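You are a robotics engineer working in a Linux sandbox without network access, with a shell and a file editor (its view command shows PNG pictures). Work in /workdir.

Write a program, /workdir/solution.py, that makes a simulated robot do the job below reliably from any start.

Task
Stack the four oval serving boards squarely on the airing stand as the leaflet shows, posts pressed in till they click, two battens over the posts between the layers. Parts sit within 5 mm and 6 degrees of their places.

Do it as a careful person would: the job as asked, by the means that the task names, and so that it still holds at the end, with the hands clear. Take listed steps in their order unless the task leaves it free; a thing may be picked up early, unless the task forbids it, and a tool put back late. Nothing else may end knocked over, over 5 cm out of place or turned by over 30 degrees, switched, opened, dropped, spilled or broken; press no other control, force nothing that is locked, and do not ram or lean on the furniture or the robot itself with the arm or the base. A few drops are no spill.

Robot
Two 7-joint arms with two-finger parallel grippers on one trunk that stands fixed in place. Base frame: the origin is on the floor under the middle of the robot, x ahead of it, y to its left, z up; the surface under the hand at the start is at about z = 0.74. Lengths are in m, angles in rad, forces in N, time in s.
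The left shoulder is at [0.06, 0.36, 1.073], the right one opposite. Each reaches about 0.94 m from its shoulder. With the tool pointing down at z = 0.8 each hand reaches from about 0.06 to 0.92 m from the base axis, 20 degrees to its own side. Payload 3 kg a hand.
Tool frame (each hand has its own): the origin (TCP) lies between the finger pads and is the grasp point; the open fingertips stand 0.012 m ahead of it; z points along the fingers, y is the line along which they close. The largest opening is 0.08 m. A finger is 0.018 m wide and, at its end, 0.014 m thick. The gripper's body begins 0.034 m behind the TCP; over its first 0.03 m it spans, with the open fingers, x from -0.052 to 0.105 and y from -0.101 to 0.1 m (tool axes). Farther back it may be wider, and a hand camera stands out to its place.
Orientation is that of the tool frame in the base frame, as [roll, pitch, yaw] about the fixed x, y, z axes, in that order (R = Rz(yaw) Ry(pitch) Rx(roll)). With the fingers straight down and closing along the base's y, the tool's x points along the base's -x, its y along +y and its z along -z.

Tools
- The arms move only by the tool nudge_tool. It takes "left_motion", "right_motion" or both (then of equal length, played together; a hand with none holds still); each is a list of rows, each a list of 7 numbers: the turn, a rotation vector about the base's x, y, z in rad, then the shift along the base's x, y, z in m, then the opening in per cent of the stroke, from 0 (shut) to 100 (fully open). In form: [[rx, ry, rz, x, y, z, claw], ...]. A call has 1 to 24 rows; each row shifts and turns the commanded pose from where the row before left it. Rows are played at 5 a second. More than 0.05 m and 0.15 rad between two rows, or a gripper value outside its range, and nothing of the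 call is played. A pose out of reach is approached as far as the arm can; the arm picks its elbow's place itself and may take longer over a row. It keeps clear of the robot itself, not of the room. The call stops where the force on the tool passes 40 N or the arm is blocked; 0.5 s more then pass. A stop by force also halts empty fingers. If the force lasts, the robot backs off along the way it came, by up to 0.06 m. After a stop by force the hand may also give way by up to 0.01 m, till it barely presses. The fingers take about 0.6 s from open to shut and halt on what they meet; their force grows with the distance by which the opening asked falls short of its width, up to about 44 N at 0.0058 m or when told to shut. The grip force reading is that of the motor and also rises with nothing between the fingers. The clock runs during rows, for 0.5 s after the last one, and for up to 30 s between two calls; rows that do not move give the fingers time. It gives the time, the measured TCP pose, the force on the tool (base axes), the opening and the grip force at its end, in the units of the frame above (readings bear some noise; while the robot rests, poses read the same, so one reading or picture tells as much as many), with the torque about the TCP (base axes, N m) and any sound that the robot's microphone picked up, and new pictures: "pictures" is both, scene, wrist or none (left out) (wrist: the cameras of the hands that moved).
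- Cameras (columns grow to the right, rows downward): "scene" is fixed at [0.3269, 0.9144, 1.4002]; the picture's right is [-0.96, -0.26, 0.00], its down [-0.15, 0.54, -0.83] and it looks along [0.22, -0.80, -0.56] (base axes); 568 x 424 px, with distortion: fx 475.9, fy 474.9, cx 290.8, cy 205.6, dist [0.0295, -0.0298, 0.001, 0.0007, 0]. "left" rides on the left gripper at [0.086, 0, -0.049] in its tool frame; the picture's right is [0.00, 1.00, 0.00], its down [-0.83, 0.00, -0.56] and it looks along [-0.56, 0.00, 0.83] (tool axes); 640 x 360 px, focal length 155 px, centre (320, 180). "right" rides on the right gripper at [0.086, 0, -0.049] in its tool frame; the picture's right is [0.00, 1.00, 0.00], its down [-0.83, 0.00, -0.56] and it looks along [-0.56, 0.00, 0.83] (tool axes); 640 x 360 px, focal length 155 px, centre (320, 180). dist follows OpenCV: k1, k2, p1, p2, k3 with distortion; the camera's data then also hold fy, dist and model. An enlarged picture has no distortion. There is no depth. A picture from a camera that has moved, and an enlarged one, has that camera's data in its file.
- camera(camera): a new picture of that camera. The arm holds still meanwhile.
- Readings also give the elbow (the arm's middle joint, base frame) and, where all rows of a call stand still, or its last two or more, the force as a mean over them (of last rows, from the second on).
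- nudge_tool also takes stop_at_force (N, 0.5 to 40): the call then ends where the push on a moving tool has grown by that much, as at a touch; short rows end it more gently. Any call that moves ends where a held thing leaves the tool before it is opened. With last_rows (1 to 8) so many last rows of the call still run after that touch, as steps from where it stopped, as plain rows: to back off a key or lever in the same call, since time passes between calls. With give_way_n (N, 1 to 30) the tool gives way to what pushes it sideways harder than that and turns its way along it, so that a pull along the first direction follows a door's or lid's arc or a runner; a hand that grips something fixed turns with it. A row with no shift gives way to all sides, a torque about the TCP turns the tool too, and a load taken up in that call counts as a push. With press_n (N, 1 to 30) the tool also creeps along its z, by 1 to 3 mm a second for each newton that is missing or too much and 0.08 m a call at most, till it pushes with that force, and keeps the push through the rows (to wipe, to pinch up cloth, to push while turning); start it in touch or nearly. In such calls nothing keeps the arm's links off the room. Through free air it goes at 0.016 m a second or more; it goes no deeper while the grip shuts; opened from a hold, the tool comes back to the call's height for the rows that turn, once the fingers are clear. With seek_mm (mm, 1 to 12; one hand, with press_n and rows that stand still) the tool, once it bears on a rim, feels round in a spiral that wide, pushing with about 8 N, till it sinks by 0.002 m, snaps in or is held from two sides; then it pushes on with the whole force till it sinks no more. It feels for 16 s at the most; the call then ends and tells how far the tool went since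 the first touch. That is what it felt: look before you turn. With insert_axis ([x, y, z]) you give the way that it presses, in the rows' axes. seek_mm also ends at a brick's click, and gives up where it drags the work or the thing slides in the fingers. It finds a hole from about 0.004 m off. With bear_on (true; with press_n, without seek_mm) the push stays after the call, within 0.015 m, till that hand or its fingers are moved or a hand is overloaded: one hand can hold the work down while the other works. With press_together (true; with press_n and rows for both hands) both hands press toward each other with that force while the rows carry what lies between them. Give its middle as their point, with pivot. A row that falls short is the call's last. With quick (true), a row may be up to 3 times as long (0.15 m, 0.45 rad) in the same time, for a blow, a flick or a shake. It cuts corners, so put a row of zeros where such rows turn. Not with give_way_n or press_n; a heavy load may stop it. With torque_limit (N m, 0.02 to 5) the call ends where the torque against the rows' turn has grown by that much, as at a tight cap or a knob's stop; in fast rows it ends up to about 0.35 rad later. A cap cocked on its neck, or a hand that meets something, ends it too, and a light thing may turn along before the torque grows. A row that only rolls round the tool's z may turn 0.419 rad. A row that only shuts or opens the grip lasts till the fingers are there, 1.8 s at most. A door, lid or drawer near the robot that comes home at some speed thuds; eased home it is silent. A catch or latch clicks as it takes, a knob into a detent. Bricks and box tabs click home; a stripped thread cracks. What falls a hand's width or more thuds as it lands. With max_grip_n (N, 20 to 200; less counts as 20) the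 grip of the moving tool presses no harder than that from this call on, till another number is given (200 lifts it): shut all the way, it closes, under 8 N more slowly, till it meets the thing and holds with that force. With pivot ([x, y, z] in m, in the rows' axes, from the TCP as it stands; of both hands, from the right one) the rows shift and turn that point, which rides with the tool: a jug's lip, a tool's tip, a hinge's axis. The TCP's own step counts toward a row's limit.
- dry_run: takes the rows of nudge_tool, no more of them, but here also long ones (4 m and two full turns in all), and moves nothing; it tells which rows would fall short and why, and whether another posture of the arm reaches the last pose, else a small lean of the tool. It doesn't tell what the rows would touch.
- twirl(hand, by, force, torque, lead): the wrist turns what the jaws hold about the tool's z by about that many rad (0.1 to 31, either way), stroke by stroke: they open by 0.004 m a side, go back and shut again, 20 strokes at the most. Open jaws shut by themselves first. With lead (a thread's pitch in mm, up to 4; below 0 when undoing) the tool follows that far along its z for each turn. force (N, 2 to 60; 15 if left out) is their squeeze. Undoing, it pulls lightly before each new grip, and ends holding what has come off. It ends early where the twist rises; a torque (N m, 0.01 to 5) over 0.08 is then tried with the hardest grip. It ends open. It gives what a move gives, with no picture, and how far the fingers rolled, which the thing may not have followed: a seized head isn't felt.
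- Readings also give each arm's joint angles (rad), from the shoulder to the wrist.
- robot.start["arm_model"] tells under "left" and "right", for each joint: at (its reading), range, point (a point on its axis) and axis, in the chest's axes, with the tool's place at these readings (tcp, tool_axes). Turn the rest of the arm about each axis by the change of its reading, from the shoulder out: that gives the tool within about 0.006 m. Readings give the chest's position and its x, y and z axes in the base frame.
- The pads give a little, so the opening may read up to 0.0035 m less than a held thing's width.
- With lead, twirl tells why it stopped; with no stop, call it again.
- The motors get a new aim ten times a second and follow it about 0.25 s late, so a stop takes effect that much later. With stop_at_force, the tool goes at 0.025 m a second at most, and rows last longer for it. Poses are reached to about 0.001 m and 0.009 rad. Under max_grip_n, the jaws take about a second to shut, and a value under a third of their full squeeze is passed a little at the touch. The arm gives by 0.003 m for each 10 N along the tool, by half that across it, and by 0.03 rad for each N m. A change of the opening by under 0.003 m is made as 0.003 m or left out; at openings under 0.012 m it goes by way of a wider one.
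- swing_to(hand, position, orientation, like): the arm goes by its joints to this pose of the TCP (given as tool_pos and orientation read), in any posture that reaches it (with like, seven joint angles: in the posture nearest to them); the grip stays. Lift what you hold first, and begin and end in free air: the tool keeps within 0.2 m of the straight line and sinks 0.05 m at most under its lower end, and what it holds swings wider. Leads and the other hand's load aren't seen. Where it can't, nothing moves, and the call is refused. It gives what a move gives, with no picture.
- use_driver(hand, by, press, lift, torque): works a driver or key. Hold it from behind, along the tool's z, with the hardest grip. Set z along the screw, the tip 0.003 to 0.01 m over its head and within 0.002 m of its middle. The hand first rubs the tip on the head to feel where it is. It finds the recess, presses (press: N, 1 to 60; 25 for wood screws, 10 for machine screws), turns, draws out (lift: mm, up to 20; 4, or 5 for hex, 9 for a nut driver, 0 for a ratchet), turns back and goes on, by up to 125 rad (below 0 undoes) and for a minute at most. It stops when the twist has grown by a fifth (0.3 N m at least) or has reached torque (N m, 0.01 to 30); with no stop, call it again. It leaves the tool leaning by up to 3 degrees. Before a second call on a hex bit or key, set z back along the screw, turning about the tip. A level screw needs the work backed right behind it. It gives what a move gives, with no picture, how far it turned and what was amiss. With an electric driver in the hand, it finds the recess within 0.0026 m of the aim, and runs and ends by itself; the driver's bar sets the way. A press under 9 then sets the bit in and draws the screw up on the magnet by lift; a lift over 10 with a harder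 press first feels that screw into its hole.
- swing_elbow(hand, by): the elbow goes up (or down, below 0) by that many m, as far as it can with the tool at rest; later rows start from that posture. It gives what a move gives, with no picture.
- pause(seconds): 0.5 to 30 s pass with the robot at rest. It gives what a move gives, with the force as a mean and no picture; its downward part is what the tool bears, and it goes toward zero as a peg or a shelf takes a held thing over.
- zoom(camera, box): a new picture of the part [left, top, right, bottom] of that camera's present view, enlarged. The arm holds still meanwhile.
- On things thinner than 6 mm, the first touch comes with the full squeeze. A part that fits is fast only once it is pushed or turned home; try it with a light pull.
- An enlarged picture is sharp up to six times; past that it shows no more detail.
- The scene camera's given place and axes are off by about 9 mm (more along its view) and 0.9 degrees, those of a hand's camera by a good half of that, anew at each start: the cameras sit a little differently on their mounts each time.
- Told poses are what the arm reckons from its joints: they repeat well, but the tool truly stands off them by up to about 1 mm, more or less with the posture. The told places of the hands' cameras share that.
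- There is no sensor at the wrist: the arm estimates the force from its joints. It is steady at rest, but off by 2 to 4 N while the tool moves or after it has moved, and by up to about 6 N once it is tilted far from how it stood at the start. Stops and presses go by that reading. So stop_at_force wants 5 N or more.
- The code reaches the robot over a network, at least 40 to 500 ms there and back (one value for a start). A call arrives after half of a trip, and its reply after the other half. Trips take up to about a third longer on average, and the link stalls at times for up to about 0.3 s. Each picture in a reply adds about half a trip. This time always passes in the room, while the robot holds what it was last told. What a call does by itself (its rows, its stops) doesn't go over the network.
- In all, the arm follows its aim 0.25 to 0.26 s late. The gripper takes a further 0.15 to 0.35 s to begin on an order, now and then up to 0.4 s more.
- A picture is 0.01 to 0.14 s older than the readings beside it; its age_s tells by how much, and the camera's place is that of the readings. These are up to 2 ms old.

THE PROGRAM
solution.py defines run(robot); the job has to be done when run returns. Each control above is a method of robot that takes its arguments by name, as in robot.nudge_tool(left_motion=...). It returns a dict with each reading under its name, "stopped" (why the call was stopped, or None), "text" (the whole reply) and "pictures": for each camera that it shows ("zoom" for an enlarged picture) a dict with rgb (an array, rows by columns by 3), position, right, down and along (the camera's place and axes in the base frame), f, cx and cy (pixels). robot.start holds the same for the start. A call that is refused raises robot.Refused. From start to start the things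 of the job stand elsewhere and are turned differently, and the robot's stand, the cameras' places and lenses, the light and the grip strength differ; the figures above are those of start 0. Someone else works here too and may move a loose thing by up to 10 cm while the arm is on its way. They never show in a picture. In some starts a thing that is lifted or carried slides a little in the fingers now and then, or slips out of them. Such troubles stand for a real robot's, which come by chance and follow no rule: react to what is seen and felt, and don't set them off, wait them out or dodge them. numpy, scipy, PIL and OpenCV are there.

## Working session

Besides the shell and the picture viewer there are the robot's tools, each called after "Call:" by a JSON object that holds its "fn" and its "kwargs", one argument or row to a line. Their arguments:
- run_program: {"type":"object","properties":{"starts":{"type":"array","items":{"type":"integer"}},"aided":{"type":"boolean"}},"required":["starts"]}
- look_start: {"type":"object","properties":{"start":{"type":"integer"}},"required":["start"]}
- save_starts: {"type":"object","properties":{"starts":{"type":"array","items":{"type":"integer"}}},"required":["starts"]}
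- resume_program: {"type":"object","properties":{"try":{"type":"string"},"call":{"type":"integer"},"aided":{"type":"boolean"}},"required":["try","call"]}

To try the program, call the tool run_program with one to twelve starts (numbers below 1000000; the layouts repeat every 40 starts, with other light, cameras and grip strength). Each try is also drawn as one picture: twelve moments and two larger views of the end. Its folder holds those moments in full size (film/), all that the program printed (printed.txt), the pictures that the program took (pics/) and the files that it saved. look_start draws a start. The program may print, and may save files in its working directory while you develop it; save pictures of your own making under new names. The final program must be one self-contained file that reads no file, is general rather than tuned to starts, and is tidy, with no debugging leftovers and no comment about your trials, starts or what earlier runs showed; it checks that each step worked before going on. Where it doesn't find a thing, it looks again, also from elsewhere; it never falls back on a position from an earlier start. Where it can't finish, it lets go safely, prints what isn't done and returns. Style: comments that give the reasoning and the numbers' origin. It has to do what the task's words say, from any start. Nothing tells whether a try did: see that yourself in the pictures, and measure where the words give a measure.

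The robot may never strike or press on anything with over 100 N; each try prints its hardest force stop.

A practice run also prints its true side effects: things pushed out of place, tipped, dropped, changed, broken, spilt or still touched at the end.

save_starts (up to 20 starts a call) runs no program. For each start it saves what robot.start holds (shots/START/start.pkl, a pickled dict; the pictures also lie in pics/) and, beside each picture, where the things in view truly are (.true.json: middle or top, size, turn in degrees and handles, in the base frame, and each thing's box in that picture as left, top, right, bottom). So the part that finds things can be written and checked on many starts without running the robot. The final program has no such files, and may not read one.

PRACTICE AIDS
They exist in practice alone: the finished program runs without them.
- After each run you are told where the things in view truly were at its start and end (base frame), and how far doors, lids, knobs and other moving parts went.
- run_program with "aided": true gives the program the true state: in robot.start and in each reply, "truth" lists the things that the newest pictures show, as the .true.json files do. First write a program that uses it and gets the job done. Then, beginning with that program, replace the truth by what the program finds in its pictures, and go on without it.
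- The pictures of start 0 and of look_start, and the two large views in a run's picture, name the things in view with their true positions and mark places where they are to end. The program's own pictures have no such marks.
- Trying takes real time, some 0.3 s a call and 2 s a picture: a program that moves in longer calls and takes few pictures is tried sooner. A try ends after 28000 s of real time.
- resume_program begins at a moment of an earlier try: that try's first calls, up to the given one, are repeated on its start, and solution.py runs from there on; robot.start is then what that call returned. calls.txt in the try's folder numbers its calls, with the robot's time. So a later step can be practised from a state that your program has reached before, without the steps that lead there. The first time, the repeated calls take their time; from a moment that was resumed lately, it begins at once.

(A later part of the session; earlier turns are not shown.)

View /tmp/a.png

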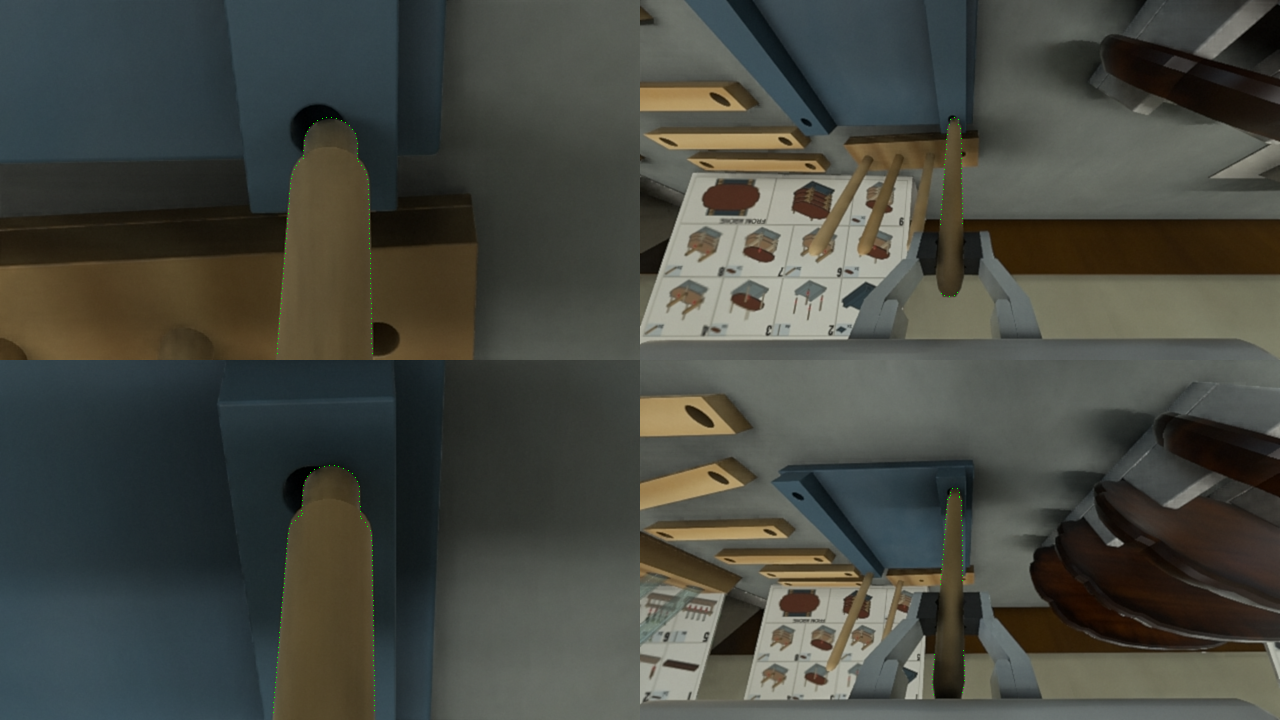

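```bash
cd /workdir && ls && cat dev/p1_base.py dev/p2_arm.py
```

```text
__pycache__
dev
pics
runs
shots
solution.py
start0
import cv2
import numpy as np
from scipy.optimize import least_squares, minimize
from scipy.spatial.transform import Rotation

# ----------------------------------------------------------------------------
# Sizes of the kit in metres, measured in calibrated close-up pictures.
# Stand frame: origin on the table under its middle, x along the boards, y along the rails.
# ----------------------------------------------------------------------------
TABLE = 0.74
RAIL_TOP = 0.042
HOLE_X, HOLE_Y = 0.085, 0.0865
SOCKET_D = 0.0108
CORNERS = np.array([[-1, -1], [1, -1], [1, 1], [-1, 1]]) * [HOLE_X, HOLE_Y]
POST_R, POST_LEN, PEG_LEN = 0.007, 0.159, 0.015
BATTEN = np.array([0.208, 0.026, 0.020])
BOARD = np.array([0.320, 0.154, 0.018])
UP = np.array([0.0, 0.0, 1.0])


class Trouble(Exception):
    """A step could not be done."""


# ----------------------------------------------------------------------------
# Poses: 4 x 4 matrices. Angles given to these helpers are in degrees.
# ----------------------------------------------------------------------------
def shift(x=0.0, y=0.0, z=0.0):
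    T = np.eye(4)
    T[:3, 3] = x, y, z
    return T


def turn(axis, degrees):
    T = np.eye(4)
    T[:3, :3] = Rotation.from_euler(axis, degrees, degrees=True).as_matrix()
    return T


def flat(x, y, yaw, z=TABLE):
    """The pose of a thing that lies level."""
    return shift(x, y, z) @ turn("z", yaw)


def twist(v):
    """A pose from three shifts and a rotation vector."""
    T = shift(*v[:3])
    T[:3, :3] = Rotation.from_rotvec(v[3:6]).as_matrix()
    return T


def apply(T, points):
    return np.asarray(points, float) @ T[:3, :3].T + T[:3, 3]


def yaw_of(T):
    return np.degrees(np.arctan2(T[1, 0], T[0, 0]))


def wrap(angle, period=360.0):
    return (angle + period / 2) % period - period / 2


def between(A, B):
    """Rotation vector and shift, in base axes, that lead from pose A to pose B."""
    return Rotation.from_matrix(B[:3, :3] @ A[:3, :3].T).as_rotvec(), B[:3, 3] - A[:3, 3]


def at_height(T, z):
    return shift(z=z - T[2, 3]) @ T


def hand_down(point, yaw=0.0, lean=0.0):
    """Fingers down. At yaw 0 the camera is on the robot's side and the jaws close along y.
    A positive lean (about the closing line) lowers the camera and points the fingers away from it."""
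    return shift(*point) @ turn("z", yaw) @ np.diag([-1.0, 1, -1, 1]) @ turn("y", -lean)


inv = np.linalg.inv


# ----------------------------------------------------------------------------
# The arms
# ----------------------------------------------------------------------------
STROKE = 0.08


class Chain:
    """Forward and inverse kinematics of one arm, from the model that the robot gives."""

    def __init__(self, model, chest):
        self.rest = np.array(model["at"])
        self.low, self.high = np.array(model["range"]).T
        self.points = apply(chest, model["point"])
        axes = np.array(model["axis"]) @ chest[:3, :3].T
        self.axes = axes / np.linalg.norm(axes, axis=1, keepdims=True)
        tool = shift(*model["tcp"])
        tool[:3, :3] = Rotation.from_matrix(np.array(model["tool_axes"]).T).as_matrix()
        self.tool = chest @ tool

    def forward(self, q):
        """Tool poses, joint places and joint axes for a batch of postures."""
        T = np.tile(np.eye(4), (len(q), 1, 1))
        points, axes = [], []
        for j, (point, axis) in enumerate(zip(self.points, self.axes)):
            points.append(T[:, :3, :3] @ point + T[:, :3, 3])
            axes.append(T[:, :3, :3] @ axis)
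            step = np.tile(np.eye(4), (len(q), 1, 1))
            step[:, :3, :3] = Rotation.from_rotvec(np.outer(q[:, j] - self.rest[j], axis)).as_matrix()
            step[:, :3, 3] = point - step[:, :3, :3] @ point
            T = T @ step
        return T @ self.tool, np.stack(points, 1), np.stack(axes, 1)

    def solve(self, goal, seeds, margin=0.06, rounds=60):
        """Those postures, found from the seeds, that reach the goal clear of the joints' limits."""
        q = np.array(seeds, float)
        for _ in range(rounds):
            T, points, axes = self.forward(q)
            error = np.hstack([goal[:3, 3] - T[:, :3, 3], 0.3 * Rotation.from_matrix(
                goal[:3, :3] @ T[:, :3, :3].transpose(0, 2, 1)).as_rotvec()])
            reached = np.linalg.norm(error, axis=1) < 3e-4
            if reached.all():
                break
            J = np.concatenate([np.cross(axes, T[:, None, :3, 3] - points), 0.3 * axes], 2)
            step = (J @ np.linalg.solve(J.transpose(0, 2, 1) @ J + 2e-4 * np.eye(6), error[..., None]))[..., 0]
            step /= np.maximum(1, np.abs(step).max(1, keepdims=True) / 0.3)
            q = np.clip(q + step, self.low + margin, self.high - margin)
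        return q[reached]


class Arm:
    """One arm with its gripper. Rows are relative to the commanded pose, so that is tracked."""

    def __init__(self, robot, side, readings):
        self.robot, self.side, self.readings = robot, side, readings
        chest = shift(*readings["chest position"])
        chest[:3, :3] = np.array(readings["chest axes"]).T
        self.chain = Chain(readings["arm_model"][side], chest)
        self.aim = self.pose
        self.gap = min(self.opening, STROKE)

    @property
    def pose(self):
        T = shift(*self.readings[self.side + "_tool_pos"])
        T[:3, :3] = Rotation.from_euler("xyz", self.readings[self.side + "_orientation"]).as_matrix()
        return T

    @property
    def opening(self):
        return self.readings[self.side + "_opening"]

    @property
    def force(self):
        return np.array(self.readings[self.side + "_ft_force"])

    @property
    def joints(self):
        return np.array(self.readings[self.side + "_joint angles"])

    def play(self, rows, **options):
        reply = self.robot.nudge_tool(**{self.side + "_motion": rows}, **options)
        self.readings.update(reply)
        return reply

    def rows(self, goals, step, gaps=None):
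        """Rows along straight lines through the goals; a row turns 3 rad for each metre it may go."""
        rows, last, gap = [], self.aim, self.gap
        for k, goal in enumerate(goals):
            spin, way = between(last, goal)
            count = int(max(1, np.ceil(max(np.linalg.norm(way), np.linalg.norm(spin) / 3) / step)))
            new_gap = gap if gaps is None else gaps[k]
            for width in np.linspace(gap, new_gap, count + 1)[1:]:
                rows.append([float(v) for v in (*spin / count, *way / count, np.clip(100 * width / STROKE, 0, 100))])
            last, gap = goal, new_gap
        return rows

    def move(self, *goals, step=0.04, gaps=None, **options):
        """Go through the goals; returns why the arm stopped early, or None."""
        rows = self.rows(goals, step, gaps)
        for first in range(0, len(rows), 24):
            part = rows[first:first + 24]
            reply = self.play(part, **options)
            self.gap = part[-1][6] * STROKE / 100
            if reply["stopped"]:
                self.aim = self.pose
                return reply["stopped"]
        self.aim = goals[-1]
        return None

    def grip(self, gap, **options):
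        self.gap = gap
        self.play([[0.0] * 6 + [100 * gap / STROKE]] * 2, **options)
```

```bash
cd /workdir && cat dev/p3_eye.py dev/p4_holes.py dev/p5_fit.py
```

```text
# ----------------------------------------------------------------------------
# The hand cameras
# ----------------------------------------------------------------------------
class View:
    """A picture with its pinhole camera; pixel k has its middle at coordinate k."""

    def __init__(self, picture, mount_error, grey, fingers=()):
        self.rgb = np.asarray(picture["rgb"])
        self.f = picture["f"]
        self.centre = np.array([picture["cx"], picture["cy"]]) - 0.5
        self.told = shift(*picture["position"])
        axes = np.column_stack([picture["right"], picture["down"], picture["along"]])
        self.told[:3, :3] = Rotation.from_matrix(axes).as_matrix()
        self.pose = self.told @ twist(mount_error)
        self.grey, self.fingers, self.tones = grey, list(fingers), {}

    def project(self, points):
        local = (np.asarray(points, float) - self.pose[:3, 3]) @ self.pose[:3, :3]
        return self.centre + self.f * local[..., :2] / np.maximum(local[..., 2:], 1e-3)

    def rays(self, pixels):
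        xy = (np.asarray(pixels, float) - self.centre) / self.f
        return np.concatenate([xy, np.ones_like(xy[..., :1])], -1) @ self.pose[:3, :3].T

    def on_level(self, pixels, z):
        rays = self.rays(pixels)
        return self.pose[:3, 3] + rays * ((z - self.pose[2, 3]) / rays[..., 2:])

    def sample(self, image, points):
        """Values of an image at points in space (a 2-D array of them); 0 outside the picture."""
        uv = self.project(points).astype(np.float32)
        return cv2.remap(image, uv[..., 0], uv[..., 1], cv2.INTER_LINEAR)

    @property
    def balanced(self):
        """The picture in units of the table's grey, which takes out brightness and colour cast."""
        return cv2.GaussianBlur(self.rgb.astype(np.float32), (0, 0), 0.7) / self.grey


def level_grid(frame, half_x, half_y, cell):
    """Points on the xy plane of a frame, rows along its y and columns along its x."""
    x, y = np.meshgrid(np.arange(-half_x, half_x + cell / 2, cell), np.arange(-half_y, half_y + cell / 2, cell))
    return apply(frame, np.stack([x, y, 0 * x], -1))


class Eye:
    """The camera of one hand, with what has been learnt about its mount and its colours."""

    def __init__(self, arm, picture):
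        self.arm = arm
        self.mount_error = np.zeros(6)
        first = View(picture, self.mount_error, None)
        self.mount = inv(arm.pose) @ first.told
        self.lens = {key: picture[key] for key in ("f", "cx", "cy")}
        self.size = np.array(first.rgb.shape[1::-1])
        self.grey = table_grey(first)

    def look(self, points=None):
        """A picture; enlarged on the given points, if any."""
        robot, side = self.arm.robot, self.arm.side
        known = self.mount_error, self.grey, placed(self.arm.pose, finger_shape(self.arm.opening))
        if points is not None:
            local = apply(inv(self.arm.pose @ self.mount @ twist(self.mount_error)), np.reshape(points, (-1, 3)))
            pixels = [self.lens["cx"], self.lens["cy"]] + self.lens["f"] * local[:, :2] / np.maximum(local[:, 2:], 0.01)
            pixels = np.clip(pixels, 0, self.size)
            low, high = pixels.min(0), pixels.max(0)
            part = max(((high - low) / self.size).max(), 1 / 6)      # six times is the sharpest
            if part < 0.9:
                corner = np.clip((low + high - part * self.size) / 2, 0, (1 - part) * self.size)
                box = [float(v) for v in (*corner, *(corner + part * self.size - 1e-6))]
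                return View(robot.zoom(camera=side, box=box)["pictures"]["zoom"], *known)
        return View(robot.camera(camera=side)["pictures"][side], *known)


def table_grey(view):
    """The table's colour: the median over the work area, which is mostly bare table."""
    image = view.rgb.astype(np.float32)
    values = view.sample(image, level_grid(flat(0.56, view.pose[1, 3], 0), 0.24, 0.45, 0.005)).reshape(-1, 3)
    values = values[values.min(1) > 25]
    values = values[values.max(1) < 1.4 * values.min(1)]
    return np.median(values, 0).astype(np.float32)


# ----------------------------------------------------------------------------
# Finding holes, and with them the stand and the battens
# ----------------------------------------------------------------------------
def dark_spots(view, z, diameter, is_material):
    """Middles of round dark spots of this diameter in a material whose top is at height z."""
    cell = diameter / 8
    grid = level_grid(flat(0.62, view.pose[1, 3], 0, z), 0.34, 0.42, cell)
    image = view.sample(view.balanced, grid)
    radius = np.hypot(*np.mgrid[-7:8, -7:8])
    disc, ring = (np.float32(m) / m.sum() for m in (radius < 3, (radius > 4.7) & (radius < 6.3)))
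    around = cv2.filter2D(image, -1, ring)
    light = image.sum(2)
    # Against the dimmest part of the ring, so that edges and corners give nothing.
    dimmest = cv2.erode(cv2.GaussianBlur(light, (0, 0), 0.8), np.uint8(ring > 0))
    depth = (dimmest - cv2.filter2D(light, -1, disc)) / (around.sum(2) + 0.05) * is_material(around)
    peaks = (depth > 0.12) & (depth == cv2.dilate(depth, np.ones((9, 9), np.uint8)))
    return grid[peaks][np.argsort(-depth[peaks])][:40]


def is_blue(colour):
    return (colour[..., 2] > 1.12 * colour[..., 0]) & (colour[..., 2] > 0.25)


def is_pale_wood(colour):
    return (colour[..., 0] > 1.3 * colour[..., 2]) & (colour[..., 1] > 0.68 * colour[..., 0]) & (colour[..., 0] > 0.7)


def hole_middle(view, guess, diameter):
    """The middle of a level round hole near the guess, from its rim; None if there is no such rim."""
    light = view.balanced.sum(2)
    angles = np.linspace(0, 2 * np.pi, 48, endpoint=False)
    out = np.column_stack([np.cos(angles), np.sin(angles), 0 * angles])
    middle = np.array(guess, float)
    for reach in (0.6, 0.4, 0.25):
        radii = diameter / 2 * np.linspace(1 - reach, 1 + reach, 61)
        profiles = view.sample(light, middle + out[:, None] * radii[:, None])
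        rise = np.maximum(np.gradient(cv2.GaussianBlur(profiles, (7, 1), 0), axis=1), 0)
        rise = np.maximum(rise - 0.6 * rise.max(1, keepdims=True), 0) + 1e-9
        rim = rise @ radii / rise.sum(1)
        fit = least_squares(lambda p: out[:, :2] @ p[:2] + p[2] - rim, [0, 0, diameter / 2], loss="cauchy", f_scale=2e-4)
        middle[:2] += fit.x[:2]
    round_enough = np.percentile(np.abs(fit.fun), 70) < 0.0005 and abs(2 * fit.x[2] / diameter - 1) < 0.15
    return middle if round_enough else None


def fit_level_pose(model, seen):
    """The level pose that carries the model's xy points onto those seen, and the largest misfit."""
    a, b = model[:, :2] - model[:, :2].mean(0), seen[:, :2] - seen[:, :2].mean(0)
    T = flat(0, 0, np.degrees(np.arctan2(np.sum(a[:, 0] * b[:, 1] - a[:, 1] * b[:, 0]), np.sum(a * b))))
    T[:2, 3] = seen[:, :2].mean(0) - T[:2, :2] @ model[:, :2].mean(0)
    return T, np.linalg.norm(model[:, :2] @ T[:2, :2].T + T[:2, 3] - seen[:, :2], axis=1).max()


def sockets_of(stand):
    return apply(stand, np.column_stack([CORNERS, np.full(4, RAIL_TOP)]))


def find_sockets(view):
    """The four empty sockets, in the order of CORNERS, or None."""
    spots = dark_spots(view, TABLE + RAIL_TOP, SOCKET_D, is_blue)
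    best, least = None, 0.012
    for a in spots:
        for b in spots:
            if abs(np.linalg.norm(b - a) - 2 * HOLE_X) < 0.015:
                side = np.cross(UP, b - a) * HOLE_Y / HOLE_X
                four = np.array([spots[np.linalg.norm(spots - p, axis=1).argmin()] for p in (a, b, b + side, a + side)])
                misfit = fit_level_pose(CORNERS, four)[1]
                if misfit < least:
                    best, least = four, misfit
    if best is None:
        return None
    middles = [hole_middle(view, p, SOCKET_D) for p in best]
    if any(p is None for p in middles):
        return None
    # The pattern is 4 mm longer along the rails; the stand's y is to point away from the robot.
    orders = [np.roll(middles, k, 0) for k in range(4)]
    orders = [o for o in orders if (o[2] + o[3] - o[0] - o[1])[0] > 0]
    return min(orders, key=lambda o: fit_level_pose(CORNERS, o)[1])


def calibrate(sightings):
    """The camera's mount error and the stand's pose from (view, four sockets) pairs.
    The mount is said to be off by about 5 mm and 0.5 degrees; the arm's own error is below 1 mm."""
    first = sightings[0][1]
    rays = []
    for view, four in sightings:
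        four = min((np.roll(four, k, 0) for k in range(4)), key=lambda o: np.abs(o - first).sum())
        rays.append((view.told, view.rays(view.project(four)) @ view.pose[:3, :3]))

    def misfits(p):
        found = []
        for told, local in rays:
            pose = told @ twist(p[:6])
            way = local @ pose[:3, :3].T
            seen = pose[:3, 3] + way * (TABLE + RAIL_TOP + p[6] - pose[2, 3]) / way[:, 2:]
            found.append(seen[:, :2].ravel() - p[7:])
        return np.array(found)

    spread = np.array([0.004] * 3 + [0.007] * 3 + [0.0003])
    fit = least_squares(lambda p: np.r_[misfits(p).ravel() / 0.0003, p[:7] / spread],
                        np.r_[np.zeros(7), first[:, :2].ravel()], x_scale=1e-3)
    return fit.x[:6], fit.x[7:].reshape(4, 2), misfits(fit.x)


# ----------------------------------------------------------------------------
# Shapes, as lists of (convex point set, colour), and fitting their outlines to pictures
# ----------------------------------------------------------------------------
def box(x, y, z):
    return np.array([[a, b, c] for a in x for b in y for c in z], float)


def turned(*rings):
    """A round body from (radius, height) pairs."""
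    angles = np.linspace(0, 2 * np.pi, 24, endpoint=False)
    return np.array([[r * np.cos(a), r * np.sin(a), z] for r, z in rings for a in angles])


def placed(T, shape):
    return [(apply(T, points), colour) for points, colour in shape]


def board_shape():
    """Origin in its middle, z toward the large face. Three lobes each way; the underside is undercut."""
    lobes = [[(0, 77), (30, 76.5), (60, 74.5), (85, 71.5), (105, 67), (111, 64)],
             [(111, 64), (118, 63.5), (132, 55), (143, 42), (146.5, 30)],
             [(146.5, 30), (153, 25), (158, 14), (160, 0)]]
    profile = [(2.5, 9), (0, 6.5), (0, 2.5), (4, -4), (13, -9)]     # inset and height, mm
    return [(np.array([[sx * x * (1 - inset / 160), sy * y * (1 - inset / 77), z] for x, y in lobe
                       for inset, z in profile for sx in (-1, 1) for sy in (-1, 1)]) / 1000, "dark")
            for lobe in lobes]


# The post's origin is the end of its peg; the batten's is its middle, with x along it.
POST_SHAPE = [(turned((0.005, 0), (0.005, PEG_LEN)), "pale"),
              (turned((POST_R, PEG_LEN), (POST_R, POST_LEN - 0.01), (0.0035, POST_LEN)), "pale")]
BOARD_SHAPE = board_shape()


def finger_shape(opening):
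    """The fingers and the palm in the tool frame, as things that hide others."""
    shape = [(box((-0.03, 0.028), (-0.06, 0.06), (-0.036, -0.04)), None)]
    for s in (-1, 1):
        a = s * opening / 2
        shape.append((box((-0.011, 0.011), (a - s * 0.002, a + s * 0.016), (-0.011, 0.013)), None))
        shape.append((np.vstack([box((-0.012, 0.012), (a + s * 0.005, a + s * 0.017), (-0.008,)),
                                 box((-0.013, 0.013), (a + s * 0.008, a + s * 0.028), (-0.024, -0.036))]), None))
    return shape


def tone(view, colour):
    """An image that is higher on things of this colour than on what lies round them."""
    r, g, b = cv2.split(view.balanced)
    if colour == "pale":
        return r + 0.5 * g - 1.5 * b
    if colour == "blue":
        return 2.5 * (b - r)
    return 0.6 * r - g - 0.6 * b


def outline(view, shape, spacing=5.0):
    """Points on the visible outline of a shape (later parts lie in front), their outward
    directions in the picture, and their colours. Parts of colour None only hide others."""
    height, width = view.rgb.shape[:2]
    labels = np.full((height, width), -1, np.int32)
    points, normals, owners = [np.zeros((0, 3))], [np.zeros((0, 2))], [np.zeros(0, int)]
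    for index, (corners, colour) in enumerate(shape):
        depth = apply(inv(view.pose), corners)[:, 2]
        if depth.min() < 0.008:
            continue
        pixels = view.project(corners)
        hull = cv2.convexHull(pixels.astype(np.float32), returnPoints=False)[:, 0]
        cv2.fillConvexPoly(labels, np.round(pixels[hull] * 8).astype(np.int32), index, shift=3)
        if colour is None:
            continue
        a, b = hull, np.roll(hull, -1)
        sides = pixels[b] - pixels[a]
        ends = np.cumsum(np.linalg.norm(sides, axis=1))
        along = np.arange(spacing / 2, ends[-1], spacing)
        k = np.searchsorted(ends, along)
        length = np.linalg.norm(sides[k], axis=1)
        part = 1 - (ends[k] - along) / length
        part = part * depth[a[k]] / (part * depth[a[k]] + (1 - part) * depth[b[k]])
        points.append(corners[a[k]] + part[:, None] * (corners[b[k]] - corners[a[k]]))
        normals.append(sides[k][:, ::-1] * [1, -1] / length[:, None])
        owners.append(np.full(len(k), index))
    points, normals, owners = np.vstack(points), np.vstack(normals), np.concatenate(owners)
    pixels = view.project(points)
    inside = np.all((pixels > 5) & (pixels < [width - 6, height - 6]), axis=1)
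    points, normals, owners, pixels = points[inside], normals[inside], owners[inside], pixels[inside]
    colours = np.array([str(colour) for _, colour in shape] + [""])
    inner, outer = (labels[tuple(np.round(pixels + d * normals).astype(int).T[::-1])] for d in (-2, 2.5))
    seen = (colours[inner] == colours[owners]) & (colours[outer] != colours[owners]) & (outer < owners)
    return points[seen], normals[seen], colours[owners[seen]]


def edges_near(view, points, normals, colours, reach):
    """For each outline point: the offset in pixels of the best edge within reach (m), and its strength."""
    pixels = view.project(points)
    span = np.maximum(2.0, reach * view.f / apply(inv(view.pose), points)[:, 2])
    steps = np.linspace(-1, 1, 41)
    offsets = span[:, None] * steps
    fall = np.zeros(offsets.shape, np.float32)
    for colour in set(colours):
        mine = colours == colour
        image = view.tones.get(colour)
        if image is None:
            image = view.tones[colour] = tone(view, colour)
        gap = np.maximum(1.0, span[mine, None] / 20)
        inner, outer = ((pixels[mine, None] + (offsets[mine] + s * gap)[..., None] * normals[mine, None]).astype(np.float32)
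                        for s in (-1, 1))
        fall[mine] = (cv2.remap(image, inner, None, cv2.INTER_LINEAR, borderMode=cv2.BORDER_REPLICATE)
                      - cv2.remap(image, outer, None, cv2.INTER_LINEAR, borderMode=cv2.BORDER_REPLICATE))
    best = (np.minimum(fall, 0.25) * (1 - 0.4 * steps ** 2) + 0.1 * fall).argmax(1)
    rows = np.arange(len(best))
    near = np.abs(offsets - offsets[rows, best, None]) <= np.maximum(2.0, span[:, None] / 10)
    peak = (fall * near).max(1)
    weight = np.maximum(fall - 0.7 * peak[:, None], 0) * near + 1e-12 * near
    return (weight * offsets).sum(1) / weight.sum(1), peak


def fit_shape(views, shape, pose_of, spread, reaches, in_front=(), start=None):
    """Fit a shape's outline to the edges in the views. pose_of maps the unknowns, which are
    expected within spread of zero, to its pose. Returns the unknowns and the share of the
    outline that lies on an edge."""
    spread = np.array(spread, float)
    p = np.zeros(len(spread)) if start is None else np.array(start, float)
    share = 0.0
    for reach in reaches:
        T, matches, total = pose_of(p), [], 0
        for view in views:
            points, normals, colours = outline(view, placed(T, shape) + hiders(in_front) + view.fingers)
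            if len(points) == 0:
                continue
            offsets, strength = edges_near(view, points, normals, colours, reach)
            good = strength > 0.05
            total += len(points)
            scale = apply(inv(view.pose), points[good])[:, 2] / view.f
            matches.append((view, apply(inv(T), points[good]), normals[good] * scale[:, None],
                            view.project(points[good]) + offsets[good, None] * normals[good]))
        if sum(len(m[1]) for m in matches) < 10:
            return p, 0.0

        def misses(q):
            T = pose_of(q)
            return np.concatenate([np.sum((v.project(apply(T, local)) - seen) * across, 1)
                                   for v, local, across, seen in matches])

        # Reweighted least squares: edges that belong to other things lose their say.
        tolerance = reach / 4
        for _ in range(4):
            miss = misses(p)
            weight = 1 / (1 + (miss / tolerance) ** 2) / tolerance ** 2 * 30 / len(miss)
            J = np.column_stack([(misses(p + 1e-3 * d) - miss) / 1e-3 for d in np.diag(spread)])
            p = p - spread * np.linalg.solve(J.T @ (weight[:, None] * J) + np.eye(len(p)), J.T @ (weight * miss) + p / spread)
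        share = np.sum(np.abs(misses(p)) < max(2 * tolerance, 0.0006)) / total
    return p, share


def hiders(shape):
    return [(points, None) for points, _ in shape]
```

```bash
cd /workdir && cat dev/dbg.py dev/mk.sh dev/e3.py dev/off.py dev/mont.py; ls dev runs
```

```text
import pickle as _pk
from PIL import Image as _Im
def keep(name, view, **extra):
    _Im.fromarray(view.rgb).save(name + '.png')
    _pk.dump(dict(view.__dict__, tones={}, **extra), open(name + '.pkl', 'wb'))
_play = Arm.play
_log = open('log.txt', 'a')
def log(*a, **k):
    print(*a, file=_log, flush=True, **k)
def _logged(self, rows, **o):
    r = _play(self, rows, **o)
    known = ('left_', 'right_', 'chest', 'time_s', 'left joints allow', 'right joints allow')
    extra = [l for l in r['text'].split('\n') if not l.startswith(known)]
    log(f"{r['time_s']:.1f}", self.side[0], len(rows), o or '', 'p', r[self.side + '_tool_pos'], 'F', r[self.side + '_ft_force'], 'T', r[self.side + '_torque'],
        'op', r[self.side + '_opening'], r[self.side + '_grip_force'], 'q', np.round(self.joints, 2).tolist(), extra or '')
    return r
Arm.play = _logged
np.set_printoptions(precision=4, suppress=True, linewidth=200)
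#!/bin/sh
# experiment build: library + debug hooks + one experiment
cd /workdir; cat dev/p[0-9]_*.py dev/dbg.py "$@" > solution.py; python3 -m py_compile solution.py
def viewpoint(eye, target, yaw, lean, distance, above=15):
    T = hand_down([0,0,0], yaw, lean); C = T @ eye.mount @ turn('x', above)
    return shift(*(np.array(target) - C[:3,3] - distance*C[:3,2])) @ T
def run(robot):
    R=dict(robot.start); L=Arm(robot,'left',R); Rt=Arm(robot,'right',R)
    eye=Eye(L,R['pictures']['left'])
    def go(a,*T,**k):
        s=a.move(*T,**k); w,d=between(T[-1],a.pose); log('   err',d*1000,np.degrees(w),s); return s
    go(Rt,hand_down([.45,-.4,1.1]))
    go(L,at_height(L.aim,1.08),hand_down([.6,.13,1.08],0,10))
    v=eye.look(); four=find_sockets(v); log(four)
    c=four.mean(0); S=[]
    for i,(yaw,lean,d) in enumerate([(0,10,.27),(80,0,.27),(80,30,.3),(0,-15,.3),(-80,0,.27),(-80,30,.3),(-160,10,.27),(0,30,.3)]):
        go(L,viewpoint(eye,c,yaw,lean,d))
        v=eye.look(apply(shift(*c),(four-c)*1.2)); keep(f'cal{i}',v); f=find_sockets(v); log(f is not None)
        if f is not None: S.append((v,f))
    m,P,res=calibrate(S); eye.mount_error=m
    log(m,P,res*1000,sep='\n')
    stand,mis=fit_level_pose(CORNERS,P); log(stand,yaw_of(stand),mis)
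    posts=sorted([t['centre'] for t in robot.start['truth'] if t['name']=='corner post'],key=lambda p:-p[1])
    holes=sockets_of(stand)
    for k,(p,h) in enumerate(zip(posts,holes[[3,2,0,1]])):
        lean=15
        G=hand_down([p[0],p[1],.888],0,lean)
        go(L,shift(z=.1)@G,gaps=[.08])
        keep(f'pre{k}',eye.look([[p[0]+a,p[1]+b,z] for a in(-.02,.02) for b in (-.06,.06) for z in (.75,.92)]))
        go(L,shift(z=.04)@G,gaps=[.026])
        go(L,G,step=.015)
        L.grip(0)
        go(L,shift(z=.03)@G,step=.008)
        go(L,shift(z=.19)@G)
        off=np.array([0,0,.888-.747])
        H=hand_down(h+off,0,lean)
        go(L,at_height(H,1.08)); go(L,shift(z=.02)@H); go(L,shift(z=.003)@H,step=.005)
        keep(f'ov{k}',eye.look([h+[a,b,z] for a in(-.01,.01) for b in (-.01,.01) for z in (0,.03)]),tool=L.pose,hole=h)
        keep(f'ow{k}',eye.look(),tool=L.pose,hole=h)
        go(L,shift(z=-.012)@H,step=.002,stop_at_force=6)
        L.play([[0]*7]*3); 
        L.play([[0]*7]*5,press_n=10,seek_mm=3,insert_axis=[0,0,-1]); L.aim=L.pose
        log('depth',(H[2,3]-L.pose[2,3])*1000, (L.pose[:2,3]-H[:2,3])*1000)
        L.play([[0]*7]*8,press_n=28,insert_axis=[0,0,-1]); L.aim=L.pose
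        log('depth',(H[2,3]-L.pose[2,3])*1000, (L.pose[:2,3]-H[:2,3])*1000)
        keep(f'in{k}',eye.look([h+[a,b,z] for a in(-.01,.01) for b in (-.01,.01) for z in (0,.03)]),tool=L.pose,hole=h)
        L.grip(.04); go(L,shift(z=.1)@L.aim)
    L.grip(.08)
    go(L,viewpoint(eye,c,0,10,.33)); keep('all',eye.look())
    _pk.dump((m,stand),open('state.pkl','wb'))
import pickle,glob,json,sys,time
for _p in sorted(glob.glob('/workdir/dev/p[0-9]_*.py')): exec(compile(open(_p).read(),_p,'exec'))
from PIL import Image
np.set_printoptions(precision=4,suppress=True,linewidth=200)
def load(f):
    v=View.__new__(View); v.fingers=[]; v.__dict__.update(pickle.load(open(f,'rb'))); v.tones={}; return v
def draw(v,shape,k=1,gamma=1):
    im=cv2.resize((255*(v.rgb/255.)**gamma).astype(np.uint8),None,fx=k,fy=k,interpolation=cv2.INTER_CUBIC)
    P,N,C=outline(v,shape+v.fingers)
    for u in v.project(P): cv2.circle(im,tuple(np.round((u+.5)*k-.5).astype(int)),0 if k==1 else 1,(0,255,0),-1)
    return im
def show(ims,n,f='/tmp/a.png'):
    H=max(i.shape[0] for i in ims); W=max(i.shape[1] for i in ims)
    m=np.zeros((H*((len(ims)+n-1)//n),W*n,3),np.uint8)
    for k,i in enumerate(ims): m[k//n*H:k//n*H+i.shape[0],k%n*W:k%n*W+i.shape[1]]=i if i.ndim==3 else i[...,None]
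    Image.fromarray(m).save(f)
def start(s): return pickle.load(open(f'/workdir/shots/{s}/start.pkl','rb'))
def truth(s):
    T={}
    for c in ['scene','left','right']:
        for t in json.load(open(f'/workdir/shots/{s}/pics/000_{c}.true.json'))['things']: T[(t['name'],tuple(t['centre']))]=t
    o={}
    for k in sorted(T): o.setdefault(k[0],[]).append(T[k])
    return o
import sys, numpy as np
from PIL import Image
out=sys.argv[1]; n=int(sys.argv[2]); fs=sys.argv[3:]
ims=[Image.open(f).convert('RGB') for f in fs]
W=max(i.width for i in ims); H=max(i.height for i in ims)
m=Image.new('RGB',(W*n,H*((len(ims)+n-1)//n)))
for k,i in enumerate(ims): m.paste(i,(k%n*W,k//n*H))
m.save(out)
dev:
dbg.py
e1.py
e2.py
e3.py
geo.py
lib0.py
mk.sh
mont.py
off.py
p1_base.py
p2_arm.py
p3_eye.py
p4_holes.py
p5_fit.py

runs:
003_start4
004_start4
005_start0
006_start0
007_start0
008_start0
```

View /workdir/start0/pics/000_scene.png

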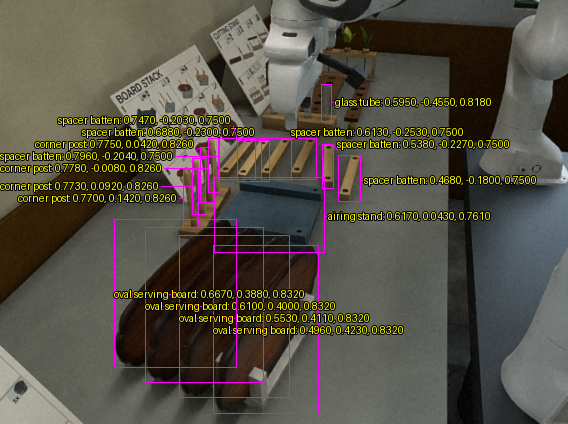

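```bash
cd /workdir && ls runs/008_start0 runs/008_start0/pics | head -80; cat runs/008_start0/calls.txt | head -70; python3 dev/mont.py /tmp/a.png 2 runs/008_start0/cal0.png runs/008_start0/all.png runs/008_start0/pre0.png runs/008_start0/ow0.png runs/008_start0/ov0.png shots/0/pics/000_right.png
```

```text
runs/008_start0:
all.pkl
all.png
cal0.pkl
cal0.png
cal1.pkl
cal1.png
cal2.pkl
cal2.png
cal3.pkl
cal3.png
cal4.pkl
cal4.png
cal5.pkl
cal5.png
cal6.pkl
cal6.png
cal7.pkl
cal7.png
calls.txt
film
film.png
in0.pkl
in0.png
in1.pkl
in1.png
in2.pkl
in2.png
in3.pkl
in3.png
log.txt
ov0.pkl
ov0.png
ov1.pkl
ov1.png
ov2.pkl
ov2.png
ov3.pkl
ov3.png
ow0.pkl
ow0.png
ow1.pkl
ow1.png
ow2.pkl
ow2.png
ow3.pkl
ow3.png
pics
pre0.pkl
pre0.png
pre1.pkl
pre1.png
pre2.pkl
pre2.png
pre3.pkl
pre3.png
printed.txt
solution.py
state.pkl

runs/008_start0/pics:
000_left.json
000_left.png
000_right.json
000_right.png
000_scene.json
000_scene.png
003_left.json
003_left.png
005_zoom.json
005_zoom.png
008_zoom.json
008_zoom.png
010_zoom.json
010_zoom.png
013_zoom.json
013_zoom.png
015_zoom.json
015_zoom.png
018_zoom.json
1 1.5 s nudge_tool
2 2.9 s nudge_tool
3 3.0 s camera
4 4.5 s nudge_tool
5 4.6 s zoom
6 7.8 s nudge_tool
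7 7.9 s zoom
8 10.1 s nudge_tool
9 10.2 s zoom
10 13.8 s nudge_tool
11 13.9 s zoom
12 17.1 s nudge_tool
13 17.2 s zoom
14 19.1 s nudge_tool
15 19.1 s zoom
16 22.4 s nudge_tool
17 22.4 s zoom
18 28.1 s nudge_tool
19 28.2 s zoom
20 30.8 s nudge_tool
21 30.9 s zoom
22 32.5 s nudge_tool
23 33.7 s nudge_tool
24 35.1 s nudge_tool
25 36.4 s nudge_tool
26 38.0 s nudge_tool
27 39.1 s nudge_tool
28 40.5 s nudge_tool
29 41.9 s nudge_tool
30 42.0 s zoom
31 42.2 s camera
32 44.0 s nudge_tool
33 45.1 s nudge_tool
34 62.3 s nudge_tool
35 64.5 s nudge_tool
36 64.6 s zoom
37 66.6 s nudge_tool
38 67.8 s nudge_tool
39 69.1 s nudge_tool
40 69.2 s zoom
41 70.8 s nudge_tool
42 72.0 s nudge_tool
43 73.4 s nudge_tool
44 74.8 s nudge_tool
45 76.3 s nudge_tool
46 77.7 s nudge_tool
47 79.1 s nudge_tool
48 80.5 s nudge_tool
49 80.5 s zoom
50 80.8 s camera
51 83.1 s nudge_tool
52 84.3 s nudge_tool
53 101.5 s nudge_tool
54 103.6 s nudge_tool
55 103.7 s zoom
56 106.6 s nudge_tool
57 107.7 s nudge_tool
58 108.9 s nudge_tool
59 109.0 s zoom
60 110.6 s nudge_tool
61 111.8 s nudge_tool
62 113.2 s nudge_tool
63 114.5 s nudge_tool
64 116.1 s nudge_tool
65 118.8 s nudge_tool
66 121.0 s nudge_tool
67 122.4 s nudge_tool
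68 122.4 s zoom
69 122.7 s camera
70 124.2 s nudge_tool
```

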